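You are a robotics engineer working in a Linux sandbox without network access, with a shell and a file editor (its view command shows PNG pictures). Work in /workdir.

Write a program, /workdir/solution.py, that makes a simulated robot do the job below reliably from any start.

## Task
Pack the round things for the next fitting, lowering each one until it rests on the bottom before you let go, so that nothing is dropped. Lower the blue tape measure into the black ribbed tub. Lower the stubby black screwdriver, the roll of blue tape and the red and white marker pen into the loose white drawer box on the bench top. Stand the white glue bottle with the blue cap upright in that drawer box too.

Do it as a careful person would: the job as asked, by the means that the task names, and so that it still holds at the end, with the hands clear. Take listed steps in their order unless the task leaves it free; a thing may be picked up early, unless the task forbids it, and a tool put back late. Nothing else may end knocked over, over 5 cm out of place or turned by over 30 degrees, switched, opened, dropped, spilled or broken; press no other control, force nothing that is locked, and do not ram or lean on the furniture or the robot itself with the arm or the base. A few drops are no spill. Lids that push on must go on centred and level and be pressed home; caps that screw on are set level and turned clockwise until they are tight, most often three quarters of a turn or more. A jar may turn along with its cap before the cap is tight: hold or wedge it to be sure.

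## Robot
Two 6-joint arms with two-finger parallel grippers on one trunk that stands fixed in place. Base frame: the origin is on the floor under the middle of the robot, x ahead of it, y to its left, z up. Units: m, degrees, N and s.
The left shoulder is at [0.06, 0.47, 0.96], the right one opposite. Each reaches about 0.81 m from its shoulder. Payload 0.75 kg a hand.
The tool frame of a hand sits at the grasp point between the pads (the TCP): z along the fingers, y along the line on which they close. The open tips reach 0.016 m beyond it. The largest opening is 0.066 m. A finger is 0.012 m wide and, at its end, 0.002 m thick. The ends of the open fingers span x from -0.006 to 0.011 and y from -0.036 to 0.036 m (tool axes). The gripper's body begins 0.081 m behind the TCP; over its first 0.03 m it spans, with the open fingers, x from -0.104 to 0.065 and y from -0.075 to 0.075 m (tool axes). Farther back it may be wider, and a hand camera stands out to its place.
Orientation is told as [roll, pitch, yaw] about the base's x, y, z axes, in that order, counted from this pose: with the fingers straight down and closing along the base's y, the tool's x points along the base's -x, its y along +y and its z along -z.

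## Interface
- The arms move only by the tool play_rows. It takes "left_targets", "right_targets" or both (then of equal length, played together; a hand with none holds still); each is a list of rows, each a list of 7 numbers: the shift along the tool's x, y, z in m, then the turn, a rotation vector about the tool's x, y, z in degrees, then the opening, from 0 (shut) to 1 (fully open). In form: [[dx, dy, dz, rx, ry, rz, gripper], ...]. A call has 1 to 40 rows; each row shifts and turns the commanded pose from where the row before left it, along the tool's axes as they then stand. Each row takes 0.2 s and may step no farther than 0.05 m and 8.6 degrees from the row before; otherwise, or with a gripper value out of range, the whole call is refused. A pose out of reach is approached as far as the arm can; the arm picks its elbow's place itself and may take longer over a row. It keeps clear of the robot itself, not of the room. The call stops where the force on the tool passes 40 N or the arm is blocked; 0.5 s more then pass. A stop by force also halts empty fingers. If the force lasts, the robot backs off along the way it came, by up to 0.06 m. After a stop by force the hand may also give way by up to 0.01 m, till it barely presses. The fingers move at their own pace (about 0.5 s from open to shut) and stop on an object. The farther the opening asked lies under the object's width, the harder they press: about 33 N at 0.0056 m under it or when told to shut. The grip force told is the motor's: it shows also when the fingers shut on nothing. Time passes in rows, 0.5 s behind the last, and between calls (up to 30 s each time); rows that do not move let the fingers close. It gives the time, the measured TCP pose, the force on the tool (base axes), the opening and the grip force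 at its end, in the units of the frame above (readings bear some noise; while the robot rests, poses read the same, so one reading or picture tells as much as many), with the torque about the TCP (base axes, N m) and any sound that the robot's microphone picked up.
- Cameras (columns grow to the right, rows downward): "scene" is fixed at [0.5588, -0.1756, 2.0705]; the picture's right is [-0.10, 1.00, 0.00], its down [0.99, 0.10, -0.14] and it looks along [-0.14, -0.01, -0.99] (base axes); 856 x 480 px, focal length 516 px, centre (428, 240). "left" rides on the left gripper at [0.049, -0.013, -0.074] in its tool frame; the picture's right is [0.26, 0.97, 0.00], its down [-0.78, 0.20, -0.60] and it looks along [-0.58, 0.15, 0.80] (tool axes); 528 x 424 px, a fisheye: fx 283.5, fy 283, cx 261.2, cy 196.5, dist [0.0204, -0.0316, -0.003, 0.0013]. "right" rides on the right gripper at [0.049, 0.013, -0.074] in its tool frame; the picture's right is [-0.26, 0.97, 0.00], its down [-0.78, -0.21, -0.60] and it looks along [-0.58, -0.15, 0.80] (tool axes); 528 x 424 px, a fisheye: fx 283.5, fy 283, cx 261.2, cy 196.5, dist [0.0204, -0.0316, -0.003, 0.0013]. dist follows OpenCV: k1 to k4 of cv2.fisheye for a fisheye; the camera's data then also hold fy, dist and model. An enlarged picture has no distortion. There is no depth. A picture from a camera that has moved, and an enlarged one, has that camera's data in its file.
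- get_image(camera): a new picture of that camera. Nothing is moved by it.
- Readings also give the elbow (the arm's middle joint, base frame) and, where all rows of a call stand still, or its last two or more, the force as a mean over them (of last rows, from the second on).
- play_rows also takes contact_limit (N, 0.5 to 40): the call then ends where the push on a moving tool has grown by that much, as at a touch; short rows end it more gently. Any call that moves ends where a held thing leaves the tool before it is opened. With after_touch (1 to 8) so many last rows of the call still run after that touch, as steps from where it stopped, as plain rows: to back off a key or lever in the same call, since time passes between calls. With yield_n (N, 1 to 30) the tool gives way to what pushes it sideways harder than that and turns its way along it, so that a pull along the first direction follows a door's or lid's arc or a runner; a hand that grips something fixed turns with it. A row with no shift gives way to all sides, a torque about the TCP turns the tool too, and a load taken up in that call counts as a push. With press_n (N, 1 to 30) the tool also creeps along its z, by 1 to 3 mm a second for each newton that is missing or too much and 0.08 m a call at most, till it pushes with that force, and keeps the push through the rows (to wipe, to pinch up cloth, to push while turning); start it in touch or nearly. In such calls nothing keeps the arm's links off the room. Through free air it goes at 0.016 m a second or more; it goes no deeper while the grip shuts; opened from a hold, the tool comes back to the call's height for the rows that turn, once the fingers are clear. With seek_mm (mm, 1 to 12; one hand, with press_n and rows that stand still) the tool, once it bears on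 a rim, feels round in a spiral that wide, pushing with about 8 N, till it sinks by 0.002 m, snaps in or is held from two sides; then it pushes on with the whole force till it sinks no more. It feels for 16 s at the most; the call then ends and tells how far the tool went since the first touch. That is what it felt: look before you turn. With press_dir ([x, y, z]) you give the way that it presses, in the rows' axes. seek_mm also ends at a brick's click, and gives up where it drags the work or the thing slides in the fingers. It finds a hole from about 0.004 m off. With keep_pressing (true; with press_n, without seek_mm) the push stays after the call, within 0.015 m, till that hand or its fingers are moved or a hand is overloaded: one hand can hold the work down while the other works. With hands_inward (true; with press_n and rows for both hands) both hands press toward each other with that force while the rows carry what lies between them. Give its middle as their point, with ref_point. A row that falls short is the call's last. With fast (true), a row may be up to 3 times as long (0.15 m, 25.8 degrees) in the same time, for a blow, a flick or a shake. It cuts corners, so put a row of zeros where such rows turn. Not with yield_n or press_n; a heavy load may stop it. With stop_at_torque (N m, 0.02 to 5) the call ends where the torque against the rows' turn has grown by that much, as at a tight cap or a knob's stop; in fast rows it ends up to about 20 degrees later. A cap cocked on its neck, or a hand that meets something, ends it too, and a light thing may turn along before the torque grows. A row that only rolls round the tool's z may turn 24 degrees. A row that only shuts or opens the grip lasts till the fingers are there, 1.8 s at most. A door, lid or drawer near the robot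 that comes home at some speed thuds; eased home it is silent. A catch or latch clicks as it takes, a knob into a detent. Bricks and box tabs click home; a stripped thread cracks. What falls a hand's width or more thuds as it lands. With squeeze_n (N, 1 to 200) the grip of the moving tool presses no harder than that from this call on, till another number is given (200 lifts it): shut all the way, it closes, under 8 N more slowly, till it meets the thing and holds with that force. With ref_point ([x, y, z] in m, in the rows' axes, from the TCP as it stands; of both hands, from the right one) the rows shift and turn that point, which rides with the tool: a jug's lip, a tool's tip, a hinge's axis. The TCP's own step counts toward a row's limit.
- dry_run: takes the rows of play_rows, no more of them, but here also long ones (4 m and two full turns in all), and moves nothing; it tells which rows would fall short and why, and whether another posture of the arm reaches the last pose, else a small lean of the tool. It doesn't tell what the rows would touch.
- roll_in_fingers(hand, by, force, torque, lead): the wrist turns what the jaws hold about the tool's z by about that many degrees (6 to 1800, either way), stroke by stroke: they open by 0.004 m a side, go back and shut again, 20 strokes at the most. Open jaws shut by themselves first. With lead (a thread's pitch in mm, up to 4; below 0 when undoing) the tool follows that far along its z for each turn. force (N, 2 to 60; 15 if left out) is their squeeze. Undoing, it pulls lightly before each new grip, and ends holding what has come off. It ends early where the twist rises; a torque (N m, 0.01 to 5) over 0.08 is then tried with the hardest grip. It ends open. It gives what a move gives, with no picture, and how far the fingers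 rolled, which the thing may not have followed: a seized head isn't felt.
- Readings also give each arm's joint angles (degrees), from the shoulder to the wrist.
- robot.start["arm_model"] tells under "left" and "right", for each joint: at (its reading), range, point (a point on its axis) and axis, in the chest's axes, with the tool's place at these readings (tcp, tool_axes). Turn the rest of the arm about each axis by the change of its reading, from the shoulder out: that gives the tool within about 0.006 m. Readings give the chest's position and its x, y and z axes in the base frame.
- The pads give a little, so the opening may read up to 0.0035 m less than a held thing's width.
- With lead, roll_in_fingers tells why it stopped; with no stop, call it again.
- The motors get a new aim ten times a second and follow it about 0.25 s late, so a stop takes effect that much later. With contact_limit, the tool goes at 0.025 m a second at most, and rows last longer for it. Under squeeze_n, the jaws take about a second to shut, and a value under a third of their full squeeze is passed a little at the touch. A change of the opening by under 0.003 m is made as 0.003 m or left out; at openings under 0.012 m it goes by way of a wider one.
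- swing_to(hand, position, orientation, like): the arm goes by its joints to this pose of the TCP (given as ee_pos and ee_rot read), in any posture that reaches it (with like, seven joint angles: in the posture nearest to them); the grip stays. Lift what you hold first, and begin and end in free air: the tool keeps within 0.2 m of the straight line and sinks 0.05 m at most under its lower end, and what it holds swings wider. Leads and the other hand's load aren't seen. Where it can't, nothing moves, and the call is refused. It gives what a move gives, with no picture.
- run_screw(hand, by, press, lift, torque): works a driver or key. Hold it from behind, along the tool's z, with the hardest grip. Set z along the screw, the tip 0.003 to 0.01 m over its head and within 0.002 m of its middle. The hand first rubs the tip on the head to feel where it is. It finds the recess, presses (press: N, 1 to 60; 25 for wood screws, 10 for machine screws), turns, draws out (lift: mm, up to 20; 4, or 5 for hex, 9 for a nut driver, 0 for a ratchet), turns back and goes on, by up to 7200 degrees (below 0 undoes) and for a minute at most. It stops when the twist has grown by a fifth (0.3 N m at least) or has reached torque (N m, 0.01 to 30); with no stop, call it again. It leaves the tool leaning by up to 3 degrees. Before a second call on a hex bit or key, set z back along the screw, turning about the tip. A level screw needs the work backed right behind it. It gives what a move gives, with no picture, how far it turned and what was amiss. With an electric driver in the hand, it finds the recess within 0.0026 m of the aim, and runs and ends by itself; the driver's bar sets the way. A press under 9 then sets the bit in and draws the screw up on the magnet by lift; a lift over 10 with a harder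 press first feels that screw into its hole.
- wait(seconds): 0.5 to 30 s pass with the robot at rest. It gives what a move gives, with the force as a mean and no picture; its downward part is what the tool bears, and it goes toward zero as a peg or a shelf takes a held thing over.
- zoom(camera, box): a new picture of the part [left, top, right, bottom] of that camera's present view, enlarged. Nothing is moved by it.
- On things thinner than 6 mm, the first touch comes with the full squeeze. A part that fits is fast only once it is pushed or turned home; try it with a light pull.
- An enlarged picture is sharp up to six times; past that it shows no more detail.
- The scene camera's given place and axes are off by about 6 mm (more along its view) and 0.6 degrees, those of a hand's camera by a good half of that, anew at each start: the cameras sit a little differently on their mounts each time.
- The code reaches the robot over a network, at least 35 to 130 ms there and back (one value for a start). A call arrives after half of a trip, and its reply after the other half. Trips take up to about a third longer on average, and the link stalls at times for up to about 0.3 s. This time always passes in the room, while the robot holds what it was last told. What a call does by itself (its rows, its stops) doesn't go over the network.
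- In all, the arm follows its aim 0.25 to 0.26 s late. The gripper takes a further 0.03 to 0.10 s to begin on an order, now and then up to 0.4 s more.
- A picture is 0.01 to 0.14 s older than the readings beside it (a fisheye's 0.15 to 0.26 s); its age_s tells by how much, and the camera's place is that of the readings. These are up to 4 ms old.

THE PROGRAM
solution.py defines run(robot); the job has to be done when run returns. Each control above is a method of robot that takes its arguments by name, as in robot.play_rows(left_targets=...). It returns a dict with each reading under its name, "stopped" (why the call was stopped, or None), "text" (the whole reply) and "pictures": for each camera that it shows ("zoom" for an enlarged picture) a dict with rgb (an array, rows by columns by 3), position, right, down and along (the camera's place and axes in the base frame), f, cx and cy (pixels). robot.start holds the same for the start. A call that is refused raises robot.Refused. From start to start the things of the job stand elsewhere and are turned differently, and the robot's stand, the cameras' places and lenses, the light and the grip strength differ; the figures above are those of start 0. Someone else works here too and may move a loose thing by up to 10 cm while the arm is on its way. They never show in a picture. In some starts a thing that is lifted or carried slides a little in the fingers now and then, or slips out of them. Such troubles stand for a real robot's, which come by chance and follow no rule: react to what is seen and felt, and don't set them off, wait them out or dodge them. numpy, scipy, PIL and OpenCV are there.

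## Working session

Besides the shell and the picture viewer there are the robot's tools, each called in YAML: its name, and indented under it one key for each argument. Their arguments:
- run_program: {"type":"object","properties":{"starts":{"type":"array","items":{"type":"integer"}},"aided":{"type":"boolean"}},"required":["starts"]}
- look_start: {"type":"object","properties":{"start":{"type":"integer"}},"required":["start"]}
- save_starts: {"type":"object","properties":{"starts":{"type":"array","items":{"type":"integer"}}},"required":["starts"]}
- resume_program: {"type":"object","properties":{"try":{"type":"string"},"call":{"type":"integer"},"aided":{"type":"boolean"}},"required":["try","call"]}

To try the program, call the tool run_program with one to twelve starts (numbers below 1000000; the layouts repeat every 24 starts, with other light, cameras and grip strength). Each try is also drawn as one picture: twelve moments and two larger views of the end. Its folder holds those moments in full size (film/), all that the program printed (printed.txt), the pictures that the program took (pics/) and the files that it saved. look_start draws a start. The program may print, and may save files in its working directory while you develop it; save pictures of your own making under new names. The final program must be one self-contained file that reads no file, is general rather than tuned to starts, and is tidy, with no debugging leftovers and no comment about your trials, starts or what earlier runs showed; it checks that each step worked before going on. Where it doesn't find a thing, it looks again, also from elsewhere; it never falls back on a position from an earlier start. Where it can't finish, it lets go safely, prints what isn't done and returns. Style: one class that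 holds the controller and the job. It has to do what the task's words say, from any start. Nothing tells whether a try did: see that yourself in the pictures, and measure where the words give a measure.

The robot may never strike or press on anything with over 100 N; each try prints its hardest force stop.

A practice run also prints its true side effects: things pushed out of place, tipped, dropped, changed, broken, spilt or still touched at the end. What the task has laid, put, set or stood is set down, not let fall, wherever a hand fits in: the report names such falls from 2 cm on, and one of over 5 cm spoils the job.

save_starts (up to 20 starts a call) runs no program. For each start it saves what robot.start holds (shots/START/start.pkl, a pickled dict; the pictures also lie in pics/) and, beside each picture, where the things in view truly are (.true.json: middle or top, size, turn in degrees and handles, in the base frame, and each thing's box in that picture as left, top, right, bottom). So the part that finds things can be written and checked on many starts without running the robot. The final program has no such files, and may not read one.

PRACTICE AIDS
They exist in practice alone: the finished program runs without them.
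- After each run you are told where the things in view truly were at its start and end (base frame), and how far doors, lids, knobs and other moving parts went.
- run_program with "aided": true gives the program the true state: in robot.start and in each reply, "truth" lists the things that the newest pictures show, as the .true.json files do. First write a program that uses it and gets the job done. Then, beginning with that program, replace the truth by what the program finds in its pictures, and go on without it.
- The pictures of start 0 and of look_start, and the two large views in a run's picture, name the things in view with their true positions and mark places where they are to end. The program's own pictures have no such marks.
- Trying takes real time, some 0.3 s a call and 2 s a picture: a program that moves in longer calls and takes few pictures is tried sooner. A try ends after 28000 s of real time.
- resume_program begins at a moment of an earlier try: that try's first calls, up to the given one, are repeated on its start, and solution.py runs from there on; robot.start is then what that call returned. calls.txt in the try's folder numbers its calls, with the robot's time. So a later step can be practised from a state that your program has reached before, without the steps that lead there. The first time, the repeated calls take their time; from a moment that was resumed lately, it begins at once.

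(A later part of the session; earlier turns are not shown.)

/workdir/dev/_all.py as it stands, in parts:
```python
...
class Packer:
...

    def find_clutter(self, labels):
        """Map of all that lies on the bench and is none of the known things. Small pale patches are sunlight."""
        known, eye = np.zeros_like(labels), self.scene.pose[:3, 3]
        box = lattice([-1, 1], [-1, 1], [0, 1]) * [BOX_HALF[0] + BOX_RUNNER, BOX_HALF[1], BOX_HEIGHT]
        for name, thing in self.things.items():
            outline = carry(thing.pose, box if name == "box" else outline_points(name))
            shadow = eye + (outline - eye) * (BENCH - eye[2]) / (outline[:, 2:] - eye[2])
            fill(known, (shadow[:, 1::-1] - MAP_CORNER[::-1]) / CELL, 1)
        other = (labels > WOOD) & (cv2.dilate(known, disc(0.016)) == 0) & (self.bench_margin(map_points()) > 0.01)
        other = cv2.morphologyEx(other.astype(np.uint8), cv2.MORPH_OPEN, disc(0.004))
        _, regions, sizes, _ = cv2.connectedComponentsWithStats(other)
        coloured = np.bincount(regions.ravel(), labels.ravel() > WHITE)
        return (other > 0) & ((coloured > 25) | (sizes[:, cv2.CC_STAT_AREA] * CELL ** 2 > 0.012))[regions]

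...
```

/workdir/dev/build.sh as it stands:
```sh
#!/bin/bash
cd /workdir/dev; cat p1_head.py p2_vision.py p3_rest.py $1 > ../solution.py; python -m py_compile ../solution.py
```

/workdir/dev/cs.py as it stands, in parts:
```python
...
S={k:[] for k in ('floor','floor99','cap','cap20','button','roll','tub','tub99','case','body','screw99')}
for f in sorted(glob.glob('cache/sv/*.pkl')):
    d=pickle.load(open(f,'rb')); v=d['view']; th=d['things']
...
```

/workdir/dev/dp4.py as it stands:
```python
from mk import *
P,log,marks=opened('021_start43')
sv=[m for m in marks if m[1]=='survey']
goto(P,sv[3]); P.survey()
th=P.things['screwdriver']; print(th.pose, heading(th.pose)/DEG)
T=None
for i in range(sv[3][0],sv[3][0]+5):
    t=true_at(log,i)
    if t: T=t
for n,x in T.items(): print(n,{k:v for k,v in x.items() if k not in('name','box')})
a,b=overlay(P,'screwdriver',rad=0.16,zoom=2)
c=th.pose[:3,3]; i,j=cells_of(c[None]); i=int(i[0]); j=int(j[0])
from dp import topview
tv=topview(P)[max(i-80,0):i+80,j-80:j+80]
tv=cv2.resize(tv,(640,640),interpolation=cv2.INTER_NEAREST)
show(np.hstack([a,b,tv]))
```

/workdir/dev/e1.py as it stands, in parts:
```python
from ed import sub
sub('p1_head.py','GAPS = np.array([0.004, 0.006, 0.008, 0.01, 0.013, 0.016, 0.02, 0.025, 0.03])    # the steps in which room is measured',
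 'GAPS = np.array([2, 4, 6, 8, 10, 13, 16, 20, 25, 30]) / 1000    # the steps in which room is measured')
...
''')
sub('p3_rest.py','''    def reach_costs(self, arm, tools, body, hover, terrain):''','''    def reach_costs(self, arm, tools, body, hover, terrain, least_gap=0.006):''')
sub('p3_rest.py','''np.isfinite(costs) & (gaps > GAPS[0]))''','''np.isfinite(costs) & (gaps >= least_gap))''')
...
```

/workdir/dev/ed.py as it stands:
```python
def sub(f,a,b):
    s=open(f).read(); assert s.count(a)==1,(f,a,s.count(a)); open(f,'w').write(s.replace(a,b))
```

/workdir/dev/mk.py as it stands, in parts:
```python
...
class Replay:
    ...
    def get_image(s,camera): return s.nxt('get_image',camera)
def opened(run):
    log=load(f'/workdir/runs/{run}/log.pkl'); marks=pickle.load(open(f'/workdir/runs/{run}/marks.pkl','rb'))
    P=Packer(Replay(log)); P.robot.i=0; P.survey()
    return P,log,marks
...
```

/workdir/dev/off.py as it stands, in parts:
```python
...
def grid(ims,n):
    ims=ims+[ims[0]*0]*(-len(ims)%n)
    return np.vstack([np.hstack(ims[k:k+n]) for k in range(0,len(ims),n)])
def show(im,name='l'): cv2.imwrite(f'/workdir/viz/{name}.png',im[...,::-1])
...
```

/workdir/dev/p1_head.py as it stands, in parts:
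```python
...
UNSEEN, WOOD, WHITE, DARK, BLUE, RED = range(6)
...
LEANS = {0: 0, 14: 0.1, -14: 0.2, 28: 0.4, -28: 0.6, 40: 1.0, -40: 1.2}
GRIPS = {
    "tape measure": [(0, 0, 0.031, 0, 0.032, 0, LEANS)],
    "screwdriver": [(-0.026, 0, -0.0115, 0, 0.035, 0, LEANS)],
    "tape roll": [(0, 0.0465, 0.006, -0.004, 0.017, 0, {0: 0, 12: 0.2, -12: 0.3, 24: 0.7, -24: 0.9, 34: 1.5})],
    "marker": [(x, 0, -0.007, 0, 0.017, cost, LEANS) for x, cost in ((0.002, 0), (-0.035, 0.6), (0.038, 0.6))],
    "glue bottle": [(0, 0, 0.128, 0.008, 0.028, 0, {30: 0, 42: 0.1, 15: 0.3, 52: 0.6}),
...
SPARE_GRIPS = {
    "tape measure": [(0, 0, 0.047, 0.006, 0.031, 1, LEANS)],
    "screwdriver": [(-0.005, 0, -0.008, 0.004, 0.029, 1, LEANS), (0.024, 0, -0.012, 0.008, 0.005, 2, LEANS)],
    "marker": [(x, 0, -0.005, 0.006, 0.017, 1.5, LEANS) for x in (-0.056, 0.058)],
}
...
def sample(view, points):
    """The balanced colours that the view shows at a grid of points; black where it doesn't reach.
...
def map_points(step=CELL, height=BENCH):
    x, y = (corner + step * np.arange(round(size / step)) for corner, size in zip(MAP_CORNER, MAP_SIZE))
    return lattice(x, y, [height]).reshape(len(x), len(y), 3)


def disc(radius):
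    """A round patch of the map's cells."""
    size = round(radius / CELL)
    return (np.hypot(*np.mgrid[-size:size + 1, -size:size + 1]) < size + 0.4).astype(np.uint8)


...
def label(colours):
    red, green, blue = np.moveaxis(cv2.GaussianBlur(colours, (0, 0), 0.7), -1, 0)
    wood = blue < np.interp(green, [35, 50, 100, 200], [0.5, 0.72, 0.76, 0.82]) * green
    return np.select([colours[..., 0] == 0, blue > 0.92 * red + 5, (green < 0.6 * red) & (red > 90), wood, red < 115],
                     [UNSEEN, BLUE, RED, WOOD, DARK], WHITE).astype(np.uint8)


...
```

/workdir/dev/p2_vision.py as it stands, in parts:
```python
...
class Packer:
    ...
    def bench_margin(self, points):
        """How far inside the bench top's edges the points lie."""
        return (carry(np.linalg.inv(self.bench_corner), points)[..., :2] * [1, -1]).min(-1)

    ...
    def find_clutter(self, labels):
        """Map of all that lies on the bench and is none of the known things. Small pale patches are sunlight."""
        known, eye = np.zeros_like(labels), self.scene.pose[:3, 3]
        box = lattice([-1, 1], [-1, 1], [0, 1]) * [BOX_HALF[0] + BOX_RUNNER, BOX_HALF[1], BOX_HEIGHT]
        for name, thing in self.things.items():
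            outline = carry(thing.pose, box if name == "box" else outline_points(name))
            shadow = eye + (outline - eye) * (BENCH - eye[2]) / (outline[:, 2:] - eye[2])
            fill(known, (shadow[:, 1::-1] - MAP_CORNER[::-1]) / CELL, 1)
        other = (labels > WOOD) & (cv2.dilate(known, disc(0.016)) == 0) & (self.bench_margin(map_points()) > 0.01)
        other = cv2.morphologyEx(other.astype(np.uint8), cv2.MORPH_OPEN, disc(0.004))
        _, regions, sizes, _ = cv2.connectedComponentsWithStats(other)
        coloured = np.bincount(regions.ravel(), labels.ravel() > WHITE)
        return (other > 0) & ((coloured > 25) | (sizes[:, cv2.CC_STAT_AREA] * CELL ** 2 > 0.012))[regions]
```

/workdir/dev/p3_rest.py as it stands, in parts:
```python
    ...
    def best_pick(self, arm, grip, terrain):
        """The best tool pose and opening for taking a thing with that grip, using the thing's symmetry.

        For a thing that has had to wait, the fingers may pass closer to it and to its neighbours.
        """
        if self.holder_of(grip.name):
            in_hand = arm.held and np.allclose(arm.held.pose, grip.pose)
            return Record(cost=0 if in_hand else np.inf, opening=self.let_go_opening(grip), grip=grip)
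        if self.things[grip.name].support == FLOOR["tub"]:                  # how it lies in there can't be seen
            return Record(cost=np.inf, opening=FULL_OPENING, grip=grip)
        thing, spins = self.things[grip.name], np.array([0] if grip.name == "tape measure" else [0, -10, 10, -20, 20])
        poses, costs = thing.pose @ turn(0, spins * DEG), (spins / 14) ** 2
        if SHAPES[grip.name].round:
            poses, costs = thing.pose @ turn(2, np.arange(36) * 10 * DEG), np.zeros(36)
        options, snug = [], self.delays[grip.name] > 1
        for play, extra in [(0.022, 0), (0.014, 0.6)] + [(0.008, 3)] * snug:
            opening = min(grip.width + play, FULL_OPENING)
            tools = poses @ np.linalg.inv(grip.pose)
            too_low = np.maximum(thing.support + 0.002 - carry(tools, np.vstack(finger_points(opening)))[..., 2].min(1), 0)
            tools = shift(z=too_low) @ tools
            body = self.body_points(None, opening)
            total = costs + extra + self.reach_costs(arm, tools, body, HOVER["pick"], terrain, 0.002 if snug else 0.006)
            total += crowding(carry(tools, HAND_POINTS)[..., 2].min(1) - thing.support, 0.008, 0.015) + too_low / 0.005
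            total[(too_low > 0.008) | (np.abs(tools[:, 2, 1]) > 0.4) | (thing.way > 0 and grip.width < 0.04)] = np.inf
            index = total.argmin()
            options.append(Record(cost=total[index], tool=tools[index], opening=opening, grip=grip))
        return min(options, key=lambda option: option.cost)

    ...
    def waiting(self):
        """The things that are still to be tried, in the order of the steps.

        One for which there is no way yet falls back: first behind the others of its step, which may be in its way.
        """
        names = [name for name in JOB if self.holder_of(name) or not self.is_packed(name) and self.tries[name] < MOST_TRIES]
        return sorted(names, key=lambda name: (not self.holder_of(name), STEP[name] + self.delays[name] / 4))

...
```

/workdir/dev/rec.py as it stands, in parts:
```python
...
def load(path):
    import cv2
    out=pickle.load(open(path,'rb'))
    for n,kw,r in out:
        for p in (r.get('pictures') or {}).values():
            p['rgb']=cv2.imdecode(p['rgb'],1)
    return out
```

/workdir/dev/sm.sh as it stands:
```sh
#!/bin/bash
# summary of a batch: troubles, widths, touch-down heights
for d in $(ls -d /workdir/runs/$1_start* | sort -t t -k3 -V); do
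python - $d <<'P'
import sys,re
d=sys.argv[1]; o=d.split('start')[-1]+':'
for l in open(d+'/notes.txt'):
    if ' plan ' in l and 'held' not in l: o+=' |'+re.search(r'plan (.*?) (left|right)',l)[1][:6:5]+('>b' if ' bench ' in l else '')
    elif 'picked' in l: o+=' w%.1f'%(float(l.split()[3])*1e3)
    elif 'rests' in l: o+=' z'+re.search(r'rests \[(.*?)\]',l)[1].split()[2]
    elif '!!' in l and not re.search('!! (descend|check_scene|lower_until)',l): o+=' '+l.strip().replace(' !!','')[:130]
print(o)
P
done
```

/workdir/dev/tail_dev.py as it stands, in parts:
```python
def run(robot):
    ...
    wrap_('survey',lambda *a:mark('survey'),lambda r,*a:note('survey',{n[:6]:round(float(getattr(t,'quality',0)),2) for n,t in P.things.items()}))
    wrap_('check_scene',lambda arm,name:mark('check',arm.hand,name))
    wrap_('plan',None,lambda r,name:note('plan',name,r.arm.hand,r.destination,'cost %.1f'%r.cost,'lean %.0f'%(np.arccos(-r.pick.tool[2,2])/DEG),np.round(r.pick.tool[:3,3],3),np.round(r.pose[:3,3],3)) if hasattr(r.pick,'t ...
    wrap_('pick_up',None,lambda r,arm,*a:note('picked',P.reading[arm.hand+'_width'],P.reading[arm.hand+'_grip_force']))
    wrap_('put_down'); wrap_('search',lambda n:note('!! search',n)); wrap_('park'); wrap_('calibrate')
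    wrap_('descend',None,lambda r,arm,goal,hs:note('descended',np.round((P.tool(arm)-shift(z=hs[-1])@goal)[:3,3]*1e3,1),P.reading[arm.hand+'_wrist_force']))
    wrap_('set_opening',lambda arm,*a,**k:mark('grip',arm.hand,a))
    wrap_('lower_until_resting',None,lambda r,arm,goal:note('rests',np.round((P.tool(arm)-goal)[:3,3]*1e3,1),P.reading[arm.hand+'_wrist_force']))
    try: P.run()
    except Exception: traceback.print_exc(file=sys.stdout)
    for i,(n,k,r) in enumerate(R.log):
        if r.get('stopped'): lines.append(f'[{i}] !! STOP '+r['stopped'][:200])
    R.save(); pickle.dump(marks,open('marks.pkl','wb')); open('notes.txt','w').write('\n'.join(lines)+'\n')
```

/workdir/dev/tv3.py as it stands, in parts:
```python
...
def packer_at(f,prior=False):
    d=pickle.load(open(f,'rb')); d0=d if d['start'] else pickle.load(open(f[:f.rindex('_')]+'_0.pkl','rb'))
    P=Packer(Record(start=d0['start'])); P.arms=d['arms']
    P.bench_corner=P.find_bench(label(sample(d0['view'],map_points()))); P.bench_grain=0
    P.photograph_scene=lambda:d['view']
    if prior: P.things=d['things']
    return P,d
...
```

```bash
cd /workdir/dev; cat > e2.py <<'E'
from ed import sub
sub('p1_head.py','''    "tape measure": [(0, 0, 0.047, 0.006, 0.031, 1, LEANS)],
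    "screwdriver": [(-0.005, 0, -0.008, 0.004, 0.029, 1, LEANS), (0.024, 0, -0.012, 0.008, 0.005, 2, LEANS)],
    "marker": [(x, 0, -0.005, 0.006, 0.017, 1.5, LEANS) for x in (-0.056, 0.058)],''',
'''    "tape measure": [(0, 0, 0.045, 0.006, 0.031, 3, LEANS)],
    "screwdriver": [(-0.005, 0, -0.009, 0.004, 0.029, 3, LEANS), (0.024, 0, -0.012, 0.008, 0.004, 4, LEANS)],
    "marker": [(x, 0, -0.006, 0.006, 0.017, 3, LEANS) for x in (-0.054, 0.058)],''')
sub('p3_rest.py','snug = [], self.delays[grip.name] > 1','snug = [], self.delays[grip.name] > 2')
sub('p3_rest.py','STEP[name] + self.delays[name] / 4))','STEP[name] + self.delays[name] // 2 / 2))')
sub('p2_vision.py','''        other = (labels > WOOD) & (cv2.dilate(known, disc(0.016)) == 0) & (self.bench_margin(map_points()) > 0.01)
''','''        known = np.where(labels == WHITE, cv2.dilate(known, disc(0.006)), cv2.dilate(known, disc(0.016)))     # with shadows
        other = (labels > WOOD) & (known == 0) & (self.bench_margin(map_points()) > 0.01)
''')
E
python e2.py; cat tv3.py mkset.py | head -60; python dp4.py > /dev/null
```

```text
"""survey on every logged mosaic"""
from off import *
from multiprocessing import Pool
cv2.setNumThreads(1)
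def packer_at(f,prior=False):
    d=pickle.load(open(f,'rb')); d0=d if d['start'] else pickle.load(open(f[:f.rindex('_')]+'_0.pkl','rb'))
    P=Packer(Record(start=d0['start'])); P.arms=d['arms']
    P.bench_corner=P.find_bench(label(sample(d0['view'],map_points()))); P.bench_grain=0
    P.photograph_scene=lambda:d['view']
    if prior: P.things=d['things']
    return P,d
def one(f):
    P,d=packer_at(f); T=d['T']; t=time.time(); P.survey(); out={'t':time.time()-t}
    if 'box' not in P.things: return f,'no box'
    out['box']=P.things['box'].quality; ts=to_scene(P,T)
    for n in SHAPES:
        if NM[n] not in T or P.holder_of(n): continue
        pose=ts(n); pose=shift(z=T[NM[n]]['foot_top_z'][0]-BENCH)@pose@SHAPES[n].rests[0]
        near=lambda th: th.way==0 and np.linalg.norm((th.pose-pose)[:2,3])<0.02
        good=max([th.quality for th in P.candidates if th.name==n and near(th)],default=0)
        bad=max([th.quality for th in P.candidates if th.name==n and not near(th)],default=0)
        res='ok' if n in P.things and near(P.things[n]) else 'WRONG' if n in P.things else 'miss'
        intub=n=='tape measure' and abs(pose[2,3]-0.824)<0.002
        err=(np.linalg.norm((P.things[n].pose-pose)[:2,3])*1e3,0 if SHAPES[n].round else abs(wrap(2*(heading(P.things[n].pose)-heading(pose))))/2/DEG) if res=='ok' and not intub else (0,0)
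        out[n]=(res,1 if intub else good,bad,err,pose)
    return f,out
if __name__=='__main__':
    fs=sorted(glob.glob('cache/sv/'+(sys.argv[1] if sys.argv[1:] else '*')+'.pkl'))
    R=dict(Pool(2).map(one,fs)); pickle.dump(R,open('cache/tv3.pkl','wb')); sh=lambda f:f[9:-4].replace('start','')
    for i,o in R.items():
        if isinstance(o,str): print(i,o)
    R={i:o for i,o in R.items() if not isinstance(o,str)}
    print(len(R),'time',np.mean([o['t'] for o in R.values()]),'box',np.sort([o['box'] for o in R.values()])[:5].round(2))
    for n in SHAPES:
        vis=[(sh(i),*o[n]) for i,o in R.items() if n in o]
        print(n,'good',np.percentile([v[2] for v in vis],[0,5,50]).round(2),'bad',np.percentile([v[3] for v in vis],[50,95,100]).round(2),
          'err',np.percentile([v[4] for v in vis],[90,100],axis=0).T.round(1).tolist(),'fails',[(v[0],v[1],round(float(v[2]),2)) for v in vis if v[1]!='ok'],
          'weakest',min(vis,key=lambda v:v[2])[0],'baddest',max(vis,key=lambda v:v[3])[0],'worst',max(vis,key=lambda v:v[4])[0])
"""collect every logged survey: mosaic view, truth, what the program believed before"""
from mk import *
os.makedirs('cache/sv',exist_ok=True)
for d in sorted(glob.glob('/workdir/runs/0[1-9][0-9]_start*')):
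    run=os.path.basename(d)
    if not os.path.exists(d+'/marks.pkl') or glob.glob(f'cache/sv/{run}_*'): continue
    log=load(d+'/log.pkl'); marks=pickle.load(open(d+'/marks.pkl','rb'))
    if not log[0][2].get('truth'): continue
    P=Packer(Replay(log)); last=None; k=0
    for m in marks:
        if m[1]!='survey': continue
        T={}
        for i in range(m[0],m[0]+4): T.update(true_at(log,i))
        sig={n:tuple(np.round(t['centre'],2)) for n,t in T.items()}
        if sig==last: continue
        last=sig; P.robot.i=m[0]; v=P.photograph_scene()
        st={**log[0][2]}; 
        pickle.dump(dict(view=v,T=T,arms=m[2][0],things=m[2][1],start=st if k==0 else None,index=m[0]),open(f'cache/sv/{run}_{k}.pkl','wb')); k+=1
    print(run,k,end='; ')
```

```bash
cd /workdir/dev; python mkset.py; echo; cat > cl.py <<'E'
from tv3 import *
import inspect,re
from mk import *
old=open('p2.bak4').read(); src=old[old.index('    def find_clutter'):]
ns=dict(globals()); exec('class O:\n'+src,ns)
def one(f):
    P,d=packer_at(f); P.scene=d['view']
    run=f[9:f.rindex('_')]; marks=pickle.load(open(f'/workdir/runs/{run}/marks.pkl','rb'))
    nxt=[m for m in marks if m[0]>d['index']]
    if not nxt: return f,0,None
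    P.things=nxt[0][2][1]
    if 'box' not in P.things: return f,0,None
    L=label(sample(P.scene,map_points())); a=ns['O'].find_clutter(P,L); b=P.find_clutter(L)
    df=(b&~a)[:330]; im=np.clip(sample(P.scene,map_points()),0,255).astype(np.uint8); im[a]//=2; im[b&~a]=(255,0,0)
    return f,df.sum(),im[30:330,100:700]
R=Pool(2).map(one,[f for f in sorted(glob.glob('cache/sv/*.pkl')) if '179' not in f])
R.sort(key=lambda r:-r[1]); print([(r[0][9:-4],int(r[1])) for r in R[:40]])
seen=set(); ims=[]
for r in R:
    k=r[0][:r[0].rindex('_')]
    if k not in seen and r[2] is not None: seen.add(k); ims.append(r[2])
show(grid(ims[:9],3))
E
python cl.py
```

```text
021_start1027 6; 021_start179 3; 021_start192 6; 021_start24 7; 021_start25 7; 021_start30 7; 021_start43 6; 021_start44 7; 
[('021_start43_2', 109), ('021_start43_4', 106), ('021_start43_5', 106), ('021_start43_3', 93), ('011_start0_0', 0), ('011_start0_1', 0), ('011_start0_2', 0), ('011_start0_3', 0), ('011_start0_4', 0), ('011_start0_5', 0), ('011_start0_6', 0), ('012_start1_0', 0), ('012_start1_1', 0), ('012_start1_2', 0), ('012_start1_3', 0), ('012_start1_4', 0), ('012_start1_5', 0), ('012_start2_0', 0), ('012_start2_1', 0), ('012_start2_2', 0), ('012_start2_3', 0), ('012_start2_4', 0), ('012_start2_5', 0), ('012_start3_0', 0), ('012_start3_1', 0), ('012_start3_2', 0), ('012_start3_3', 0), ('012_start3_4', 0), ('012_start3_5', 0), ('012_start4_0', 0), ('012_start4_1', 0), ('012_start4_2', 0), ('012_start4_3', 0), ('012_start4_4', 0), ('012_start4_5', 0), ('012_start5_0', 0), ('012_start5_1', 0), ('012_start5_2', 0), ('012_start5_3', 0), ('012_start5_4', 0)]
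```

View /workdir/viz/l.png

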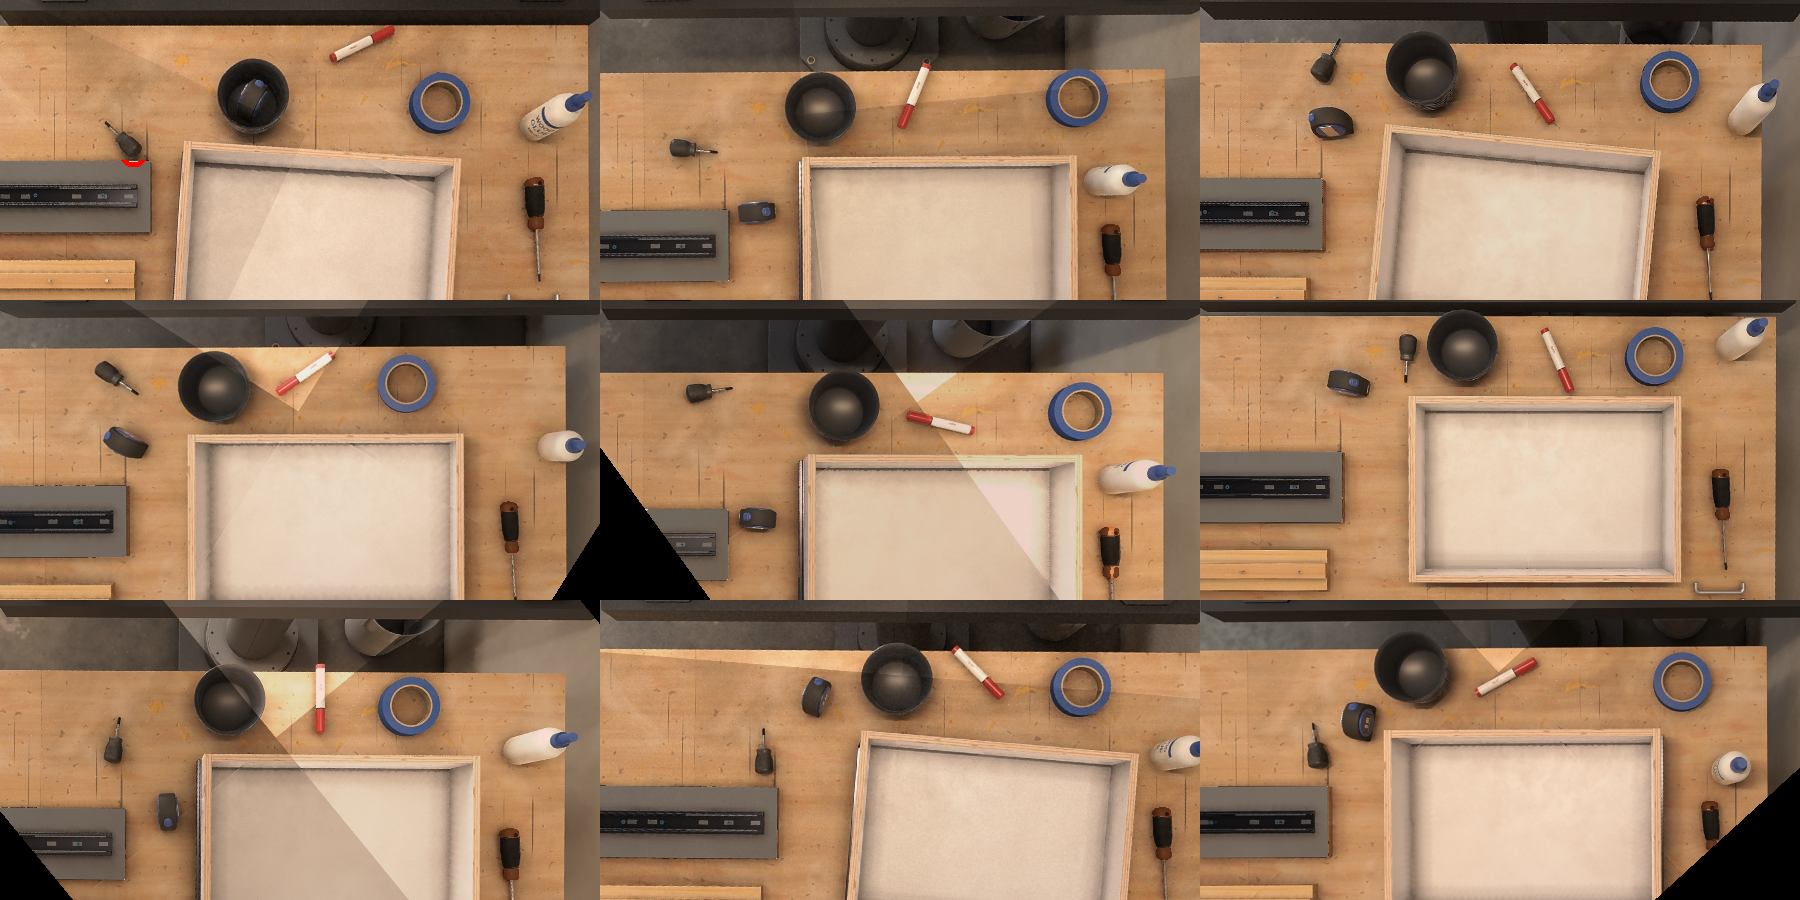

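```bash
cd /workdir/dev; python - <<'E'
from ed import sub
sub('tail_dev.py','''    try: P.run()
''','''    import os
    if os.path.exists('/workdir/dev/inject.py'): exec(open('/workdir/dev/inject.py').read(),{**globals(),**locals()})
    try: P.run()
''')
sub('sm.sh',"if ' plan ' in l and 'held' not in l:","if ' plan ' in l and 'held' not in l and '!!' not in l:")
E
cat > inject.py <<'E'
k=int(robot.start['pictures']['scene']['rgb'].sum())%2
for n,g in SPARE_GRIPS.items():
    e=g[k%len(g)]; GRIPS[n]=[e[:5]+(0,e[6])]
print('variant',k)
E
./build.sh tail_dev.py; python - <<'E'
import pickle
for i in range(12): print(i,int(pickle.load(open(f'/workdir/shots/{i}/start.pkl','rb'))['pictures']['scene']['rgb'].sum())%2,end='; ')
E
```

```text
0 0; 1 1; 2 1; 3 1; 4 0; 5 0; 6 0; 7 1; 8 1; 9 1; 10 0; 11 1; 
```

run_program:
  starts: [0,2,7,11,19]
  aided: true

```text
start 0: the program ran to its end; ended at 339 s after 208 calls; force stops 0; side effects: none; picture: runs/022_start0/film.png
truly, at the start (base frame, m): tape measure middle [0.579, -0.294, 0.853], turned 94.0 degrees; ribbed tub middle [0.382, -0.168, 0.855], turned -4.0 degrees; stubby screwdriver middle [0.455, -0.418, 0.836], turned 84.0 degrees; drawer box middle [0.65, 0.05, 0.87], turned -90.0 degrees; masking tape middle [0.359, 0.338, 0.832], turned -177.0 degrees; marker pen middle [0.352, 0.017, 0.829], turned -23.0 degrees; glue bottle middle [0.523, 0.384, 0.902], turned -99.0 degrees; glue bottle cap middle [0.523, 0.384, 0.976], turned -99.0 degrees
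truly, at the end (base frame, m): tape measure middle [0.383, -0.167, 0.857], turned 0.0 degrees; ribbed tub middle [0.382, -0.168, 0.855], turned -4.0 degrees; stubby screwdriver middle [0.641, -0.067, 0.844], turned -165.0 degrees; drawer box middle [0.65, 0.05, 0.87], turned -90.0 degrees; masking tape middle [0.606, 0.062, 0.84], turned -120.0 degrees; marker pen middle [0.582, 0.191, 0.837], turned -30.0 degrees; glue bottle middle [0.652, 0.229, 0.91], turned -149.0 degrees
truly, parts that move: left release lever of the drawer box slides from 0 (shut) to 4 (open) mm: -0 at the start, -0 to -0 on the way, -0 at the end; first runner screw slides from 0 (shut) to 12 (open) mm: 0 at the start, 0 to 0 on the way, 0 at the end; second runner screw slides from 0 (shut) to 12 (open) mm: 0 at the start, 0 to 0 on the way, 0 at the end; right release lever of the drawer box slides from 0 (shut) to 4 (open) mm: -0 at the start, -0 to -0 on the way, -0 at the end; drill chuck turns from 0 (shut) to 360 (open) degrees: 0 at the start, 0 to 0 on the way, 0 at the end; drill battery release button turns from 0 (shut) to 12 (open) degrees: -0 at the start, -0 to -0 on the way, -0 at the end; third runner screw slides from 0 (shut) to 12 (open) mm: 0 at the start, 0 to 0 on the way, 0 at the end; third nail slides from 0 (shut) to 14 (open) mm: 0 at the start, 0 to 0 on the way, 0 at the end
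variant 1

start 2: the program ran to its end; ended at 340 s after 207 calls; force stops 0; side effects: none; picture: runs/022_start2/film.png
truly, at the start (base frame, m): tape measure middle [0.44, -0.348, 0.853], turned -122.0 degrees; ribbed tub middle [0.336, -0.163, 0.855], turned 86.0 degrees; stubby screwdriver middle [0.316, -0.367, 0.836], turned 54.0 degrees; drawer box middle [0.6, 0.05, 0.87], turned -90.0 degrees; masking tape middle [0.326, 0.202, 0.832], turned -128.0 degrees; marker pen middle [0.303, 0.002, 0.829], turned -55.0 degrees; glue bottle middle [0.451, 0.491, 0.902], turned -165.0 degrees; glue bottle cap middle [0.451, 0.491, 0.976], turned -165.0 degrees
truly, at the end (base frame, m): tape measure middle [0.339, -0.165, 0.857], turned 134.0 degrees; ribbed tub middle [0.336, -0.163, 0.855], turned 86.0 degrees; stubby screwdriver middle [0.565, -0.094, 0.844], turned 4.0 degrees; drawer box middle [0.6, 0.05, 0.87], turned -90.0 degrees; masking tape middle [0.545, 0.059, 0.84], turned -172.0 degrees; marker pen middle [0.602, 0.168, 0.837], turned 0.0 degrees; glue bottle middle [0.506, 0.229, 0.91], turned 175.0 degrees; glue bottle cap middle [0.506, 0.229, 0.984], turned 175.0 degrees
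truly, parts that move: left release lever of the drawer box slides from 0 (shut) to 4 (open) mm: -0 at the start, -0 to -0 on the way, -0 at the end; first runner screw slides from 0 (shut) to 12 (open) mm: 0 at the start, 0 to 0 on the way, 0 at the end; right release lever of the drawer box slides from 0 (shut) to 4 (open) mm: -0 at the start, -0 to -0 on the way, -0 at the end; second runner screw slides from 0 (shut) to 12 (open) mm: 0 at the start, 0 to 0 on the way, 0 at the end; second nail slides from 0 (shut) to 14 (open) mm: 0 at the start, 0 to 0 on the way, 0 at the end; drill chuck turns from 0 (shut) to 360 (open) degrees: 0 at the start, 0 to 0 on the way, 0 at the end; drill battery release button turns from 0 (shut) to 12 (open) degrees: -0 at the start, -0 to -0 on the way, -0 at the end; drill trigger slides from 0 (shut) to 8 (open) mm: -0 at the start, -0 to -0 on the way, -0 at the end
variant 0

start 7: the program ran to its end; ended at 340 s after 211 calls; force stops 0; side effects: none; picture: runs/022_start7/film.png
truly, at the start (base frame, m): tape measure middle [0.399, -0.281, 0.853], turned 170.0 degrees; ribbed tub middle [0.304, -0.166, 0.855], turned -174.0 degrees; stubby screwdriver middle [0.444, -0.376, 0.836], turned -168.0 degrees; drawer box middle [0.6, 0.05, 0.87], turned -90.0 degrees; masking tape middle [0.324, 0.349, 0.832], turned -141.0 degrees; marker pen middle [0.311, 0.002, 0.829], turned 118.0 degrees; glue bottle middle [0.498, 0.436, 0.902], turned -17.0 degrees; glue bottle cap middle [0.498, 0.436, 0.976], turned -17.0 degrees
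truly, at the end (base frame, m): tape measure middle [0.303, -0.164, 0.857], turned 164.0 degrees; ribbed tub middle [0.304, -0.166, 0.855], turned -174.0 degrees; stubby screwdriver middle [0.504, -0.092, 0.844], turned 1.0 degrees; drawer box middle [0.6, 0.05, 0.87], turned -90.0 degrees; masking tape middle [0.547, 0.068, 0.84], turned -87.0 degrees; marker pen middle [0.542, 0.181, 0.837], turned -166.0 degrees; glue bottle middle [0.662, 0.228, 0.91], turned -61.0 degrees
truly, parts that move: left release lever of the drawer box slides from 0 (shut) to 4 (open) mm: -0 at the start, -0 to -0 on the way, -0 at the end; first runner screw slides from 0 (shut) to 12 (open) mm: 0 at the start, 0 to 0 on the way, 0 at the end; second runner screw slides from 0 (shut) to 12 (open) mm: 0 at the start, 0 to 0 on the way, 0 at the end; third runner screw slides from 0 (shut) to 12 (open) mm: 0 at the start, 0 to 0 on the way, 0 at the end; right release lever of the drawer box slides from 0 (shut) to 4 (open) mm: -0 at the start, -0 to -0 on the way, -0 at the end; first nail slides from 0 (shut) to 14 (open) mm: 0 at the start, 0 to 0 on the way, 0 at the end; drill chuck turns from 0 (shut) to 360 (open) degrees: 0 at the start, 0 to 0 on the way, 0 at the end
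variant 0

start 11: the program ran to its end; ended at 888 s after 455 calls; force stops 0; side effects: stubby was dropped, not set down; stubby screwdriver was let fall 11 cm into its place; picture: runs/022_start11/film.png
truly, at the start (base frame, m): tape measure middle [0.439, -0.319, 0.853], turned 6.0 degrees; ribbed tub middle [0.331, -0.136, 0.855], turned -14.0 degrees; stubby screwdriver middle [0.304, -0.279, 0.836], turned 128.0 degrees; drawer box middle [0.6, 0.05, 0.87], turned -90.0 degrees; masking tape middle [0.308, 0.177, 0.832], turned -146.0 degrees; marker pen middle [0.309, 0.01, 0.829], turned 151.0 degrees; glue bottle middle [0.42, 0.462, 0.902], turned 122.0 degrees; glue bottle cap middle [0.42, 0.462, 0.976], turned 122.0 degrees
truly, at the end (base frame, m): tape measure middle [0.33, -0.135, 0.857], turned 16.0 degrees; ribbed tub middle [0.33, -0.136, 0.855], turned -14.0 degrees; stubby screwdriver middle [0.398, -0.101, 0.837], turned 113.0 degrees; drawer box middle [0.601, 0.05, 0.87], turned -90.0 degrees; masking tape middle [0.546, 0.058, 0.84], turned 178.0 degrees; marker pen middle [0.616, 0.181, 0.837], turned -180.0 degrees; glue bottle middle [0.505, 0.229, 0.91], turned 101.0 degrees; glue bottle cap middle [0.505, 0.229, 0.984], turned 101.0 degrees
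truly, parts that move: left release lever of the drawer box slides from 0 (shut) to 4 (open) mm: -0 at the start, -0 to -0 on the way, -0 at the end; first runner screw slides from 0 (shut) to 12 (open) mm: 0 at the start, 0 to 0 on the way, 0 at the end; second runner screw slides from 0 (shut) to 12 (open) mm: 0 at the start, 0 to 0 on the way, 0 at the end; right release lever of the drawer box slides from 0 (shut) to 4 (open) mm: -0 at the start, -0 to -0 on the way, -0 at the end; drill chuck turns from 0 (shut) to 360 (open) degrees: 0 at the start, 0 to 0 on the way, 0 at the end
variant 1
Trouble: the screwdriver has slipped out of the fingers
Trouble: the screwdriver has slipped out of the fingers
Trouble: the screwdriver has slipped out of the fingers
Trouble: the screwdriver has slipped out of the fingers
Trouble: the screwdriver has slipped out of the fingers
Trouble: the screwdriver has slipped out of the fingers
Trouble: the screwdriver has slipped out of the fingers
Trouble: the screwdriver has slipped out of the fingers
Not done: the screwdriver has not been set down in the box.

start 19: the program ran to its end; ended at 410 s after 257 calls; force stops 0; side effects: none; picture: runs/022_start19/film.png
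truly, at the start (base frame, m): tape measure middle [0.313, -0.247, 0.853], turned -160.0 degrees; ribbed tub middle [0.363, -0.101, 0.855], turned 99.0 degrees; stubby screwdriver middle [0.367, -0.38, 0.836], turned -128.0 degrees; drawer box middle [0.647, 0.013, 0.87], turned -94.0 degrees; masking tape middle [0.361, 0.268, 0.832], turned -83.0 degrees; marker pen middle [0.242, 0.118, 0.829], turned 116.0 degrees; glue bottle middle [0.403, 0.46, 0.902], turned 49.0 degrees; glue bottle cap middle [0.403, 0.46, 0.976], turned 49.0 degrees
truly, at the end (base frame, m): tape measure middle [0.366, -0.103, 0.857], turned 134.0 degrees; ribbed tub middle [0.363, -0.101, 0.855], turned 99.0 degrees; stubby screwdriver middle [0.594, -0.129, 0.844], turned -179.0 degrees; drawer box middle [0.647, 0.013, 0.87], turned -94.0 degrees; masking tape middle [0.592, 0.049, 0.84], turned -28.0 degrees; marker pen middle [0.668, 0.127, 0.837], turned -16.0 degrees; glue bottle middle [0.56, 0.193, 0.91], turned 29.0 degrees; glue bottle cap middle [0.56, 0.193, 0.984], turned 29.0 degrees
truly, parts that move: left release lever of the drawer box slides from 0 (shut) to 4 (open) mm: -0 at the start, -0 to -0 on the way, -0 at the end; first runner screw slides from 0 (shut) to 12 (open) mm: 0 at the start, 0 to 0 on the way, 0 at the end; second runner screw slides from 0 (shut) to 12 (open) mm: 0 at the start, 0 to 0 on the way, 0 at the end; right release lever of the drawer box slides from 0 (shut) to 4 (open) mm: -0 at the start, -0 to -0 on the way, -0 at the end; first nail slides from 0 (shut) to 14 (open) mm: 0 at the start, 0 to 0 on the way, 0 at the end; third runner screw slides from 0 (shut) to 12 (open) mm: 0 at the start, 0 to 0 on the way, 0 at the end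; third nail slides from 0 (shut) to 14 (open) mm: 0 at the start, 0 to 0 on the way, 0 at the end; drill chuck turns from 0 (shut) to 360 (open) degrees: 0 at the start, 0 to 0 on the way, 0 at the end
variant 0
Trouble: the marker is no longer where it was
```

```bash
cd /workdir/dev; ./sm.sh 022; grep -v survey /workdir/runs/022_start11/notes.txt | head -24; python - <<'E'
import pickle
log=pickle.load(open('/workdir/runs/022_start11/log.pkl','rb'))
for i in range(66,100):
    n,k,r=log[i]
    if n=='play_rows': print(i,r['right_width'],r['right_grip_force'],r['right_ee_pos'],end=' | ')
E
```

```text
0: |tm w31.5 z0.9 |sd w5.0 z-1.2 |tr w16.2 z-0.6 |mr w19.1 z-1.3 |gb w27.3 z-1.5
2: |tm w31.6 z1.1 |sd w28.8 z2.3 |tr w16.9 z-2.4 |mr w15.5 z-1.8 |gb w27.6 z0.3
7: |tm w31.6 z-1.4 |sd w28.1 z-1.8 |tr w18.0 z-2. |mr w15.5 z-3. |gb w27.4 z-2.2
11: |tm w31.7 z-1. |sd w5.9 [80 144s] put_down the screwdriver has slipped out of the fingers [86 148s] search screwdriver |sd [118 227s] pick_up the screwdriver has slipped out of the fingers [124 232s] search screwdriver |sd [156 310s] pick_up the screwdriver has slipped out of the fingers [162 315s] search screwdriver |sd [194 393s] pick_up the screwdriver has slipped out of the fingers [200 398s] search screwdriver |sd [232 474s] pick_up the screwdriver has slipped out of the fingers [238 480s] search screwdriver |sd [270 555s] pick_up the screwdriver has slipped out of the fingers [276 561s] search screwdriver |sd [308 637s] pick_up the screwdriver has slipped out of the fingers [314 642s] search screwdriver |sd [346 718s] pick_up the screwdriver has slipped out of the fingers |tr w17.8 z0.7 |mr w18.9 z0.8 |gb w27.7 z0.1 [78] STOP stopped in row 12 (right hand): the held thing left the tool; the commanded pose is now the measured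 one
19: |tm w31.7 z-0.6 |sd w28.8 z-0.3 |tr w18.4 z0.4 |mr [146 237s] pick_up the marker is no longer where it was |mr>b w15.5 z0.2 |mr w15.5 z-0.3 |gb w27.4 z-0.1
[31 62s] plan tape measure right tub cost 1.1 lean 0 [ 0.435 -0.315  0.881] [ 0.321 -0.131  0.824]
[38 71s] descended [ 0.3  0.3 -0.2] [2.1, 0.9, 6.3]
[41 75s] picked 0.0317 32.4
[49 86s] descended [ 0.8 -0.3 -0.1] [1.7, 2.0, 3.8]
[59 97s] rests [ 1.2  1.  -1. ] [-5.6, -5.9, -2.5]
[67 106s] plan screwdriver right box cost 2.8 lean 28 [ 0.285 -0.252  0.842] [ 0.535 -0.075  0.844]
[74 128s] descended [-0.3 -0.1  0.1] [3.5, 1.9, 6.6]
[77 137s] picked 0.0059 4.3
[80 144s] !! put_down the screwdriver has slipped out of the fingers
[86 148s] !! search screwdriver
[108 197s] plan screwdriver left box cost 4.1 lean 40 [0.63  0.154 0.85 ] [0.619 0.165 0.844]
[115 222s] descended [0.1 0.1 0.5] [3.0, -2.7, 4.7]
[118 227s] !! pick_up the screwdriver has slipped out of the fingers
[124 232s] !! search screwdriver
[146 281s] plan screwdriver left box cost 4.2 lean 40 [0.627 0.154 0.85 ] [0.619 0.165 0.844]
[153 305s] descended [-1.1 -1.  -1.7] [1.0, 1.0, 4.4]
[156 310s] !! pick_up the screwdriver has slipped out of the fingers
[162 315s] !! search screwdriver
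[184 364s] plan screwdriver left box cost 4.2 lean 40 [0.626 0.154 0.85 ] [0.619 0.165 0.844]
[191 388s] descended [-1.3 -0.   0.1] [1.4, -0.2, 5.6]
[194 393s] !! pick_up the screwdriver has slipped out of the fingers
[200 398s] !! search screwdriver
[222 446s] plan screwdriver left box cost 4.8 lean 40 [0.624 0.157 0.85 ] [0.619 0.165 0.844]
[229 470s] descended [0.4 0.6 1.4] [4.0, -2.0, 5.5]
67 0.0262 0.0 [0.2914, -0.2603, 0.9206] | 70 0.0262 0.0 [0.292, -0.2593, 0.8893] | 71 0.0262 0.0 [0.291, -0.2594, 0.8653] | 72 0.0262 0.1 [0.2904, -0.2577, 0.8521] | 73 0.0262 0.1 [0.2905, -0.2588, 0.842] | 75 0.0059 3.9 [0.2894, -0.2592, 0.8404] | 76 0.0059 4.3 [0.2923, -0.2595, 0.8726] | 77 0.0053 32.9 [0.2939, -0.26, 0.9833] | 78 0.0 25.7 [0.4799, -0.1304, 0.9834] | 81 0.0 25.3 [0.1666, -0.2513, 1.139] | 86 0.0 25.8 [0.1663, -0.2514, 1.1411] | 88 0.0 26.0 [0.1662, -0.2515, 1.1416] | 90 0.0 25.8 [0.166, -0.2514, 1.142] | 92 0.0 25.2 [0.1659, -0.2516, 1.1424] | 94 0.0 26.2 [0.166, -0.252, 1.1428] | 96 0.0 25.7 [0.166, -0.252, 1.1429] | 97 0.0659 0.1 [0.2961, -0.276, 1.0677] | 99 0.0659 0.0 [0.3359, -0.3689, 1.068] | 
```

```bash
cd /workdir/dev; sed -n 74,80p /workdir/runs/022_start11/calls.txt | cut -c1-200; cat > ../solution.py <<'E'
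import pickle,numpy as np,cv2
def run(robot):
    log=pickle.load(open('/workdir/runs/022_start11/log.pkl','rb'))
    ims=[]
    def look(tag):
        r=robot.get_image(camera='right'); t=r['truth']; t=t['things'] if isinstance(t,dict) else t
        x=[x for x in t if 'stubby' in x['name']]
        print(tag,r['right_ee_pos'],r['right_width'],r['right_grip_force'],x and (x[0]['centre'],x[0]['yaw'],x[0]['tilt'],x[0]['foot_top_z']))
        ims.append(r['pictures']['right']['rgb'])
    look('start')
    robot.play_rows(**log[76][1]); look('lift')
    robot.play_rows(**log[77][1]); look('up')
    rows=log[78][1]['right_targets']
    for k in range(0,len(rows),5):
        r=robot.play_rows(right_targets=rows[k:k+5]); look(f'{k} {r["stopped"]}')
    ims=(ims+[ims[0]*0]*6)[:6]
    cv2.imwrite('/workdir/viz/l.png',np.vstack([np.hstack(ims[:3]),np.hstack(ims[3:])])[...,::-1])
E
```

```text
74 128.6 s get_image
75 135.4 s play_rows
76 137.1 s play_rows
77 139.3 s play_rows
78 142.8 s play_rows
79 144.4 s wait
80 145.3 s swing_to
```

resume_program:
  try: "022_start11"
  call: 75
  aided: true

```text
start 11: the program crashed; ended at 136 s after 1 calls; force stops 0; side effects: stubby is still touched; picture: runs/023_start11/film.png
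truly, at the start (base frame, m): tape measure middle [0.439, -0.319, 0.853], turned 6.0 degrees; ribbed tub middle [0.331, -0.136, 0.855], turned -14.0 degrees; stubby screwdriver middle [0.304, -0.279, 0.836], turned 128.0 degrees; drawer box middle [0.6, 0.05, 0.87], turned -90.0 degrees; masking tape middle [0.308, 0.177, 0.832], turned -146.0 degrees; marker pen middle [0.309, 0.01, 0.829], turned 151.0 degrees; glue bottle middle [0.42, 0.462, 0.902], turned 122.0 degrees; glue bottle cap middle [0.42, 0.462, 0.976], turned 122.0 degrees
truly, at the end (base frame, m): tape measure middle [0.33, -0.135, 0.857], turned 16.0 degrees; ribbed tub middle [0.331, -0.136, 0.855], turned -14.0 degrees; stubby screwdriver middle [0.305, -0.278, 0.837], turned 126.0 degrees; drawer box middle [0.6, 0.05, 0.87], turned -90.0 degrees; masking tape middle [0.308, 0.177, 0.832], turned -146.0 degrees; marker pen middle [0.309, 0.01, 0.829], turned 151.0 degrees; glue bottle middle [0.42, 0.462, 0.902], turned 122.0 degrees; glue bottle cap middle [0.42, 0.462, 0.976], turned 122.0 degrees; side panel middle [0.595, -0.55, 0.835], turned -90.0 degrees
Traceback (most recent call last):
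  File "solution.py", line 10, in run
    look('start')
    ~~~~^^^^^^^^^
  File "solution.py", line 8, in look
    print(tag,r['right_ee_pos'],r['right_width'],r['right_grip_force'],x and (x[0]['centre'],x[0]['yaw'],x[0]['tilt'],x[0]['foot_top_z']))
              ~^^^^^^^^^^^^^^^^
KeyError: 'right_ee_pos'
```

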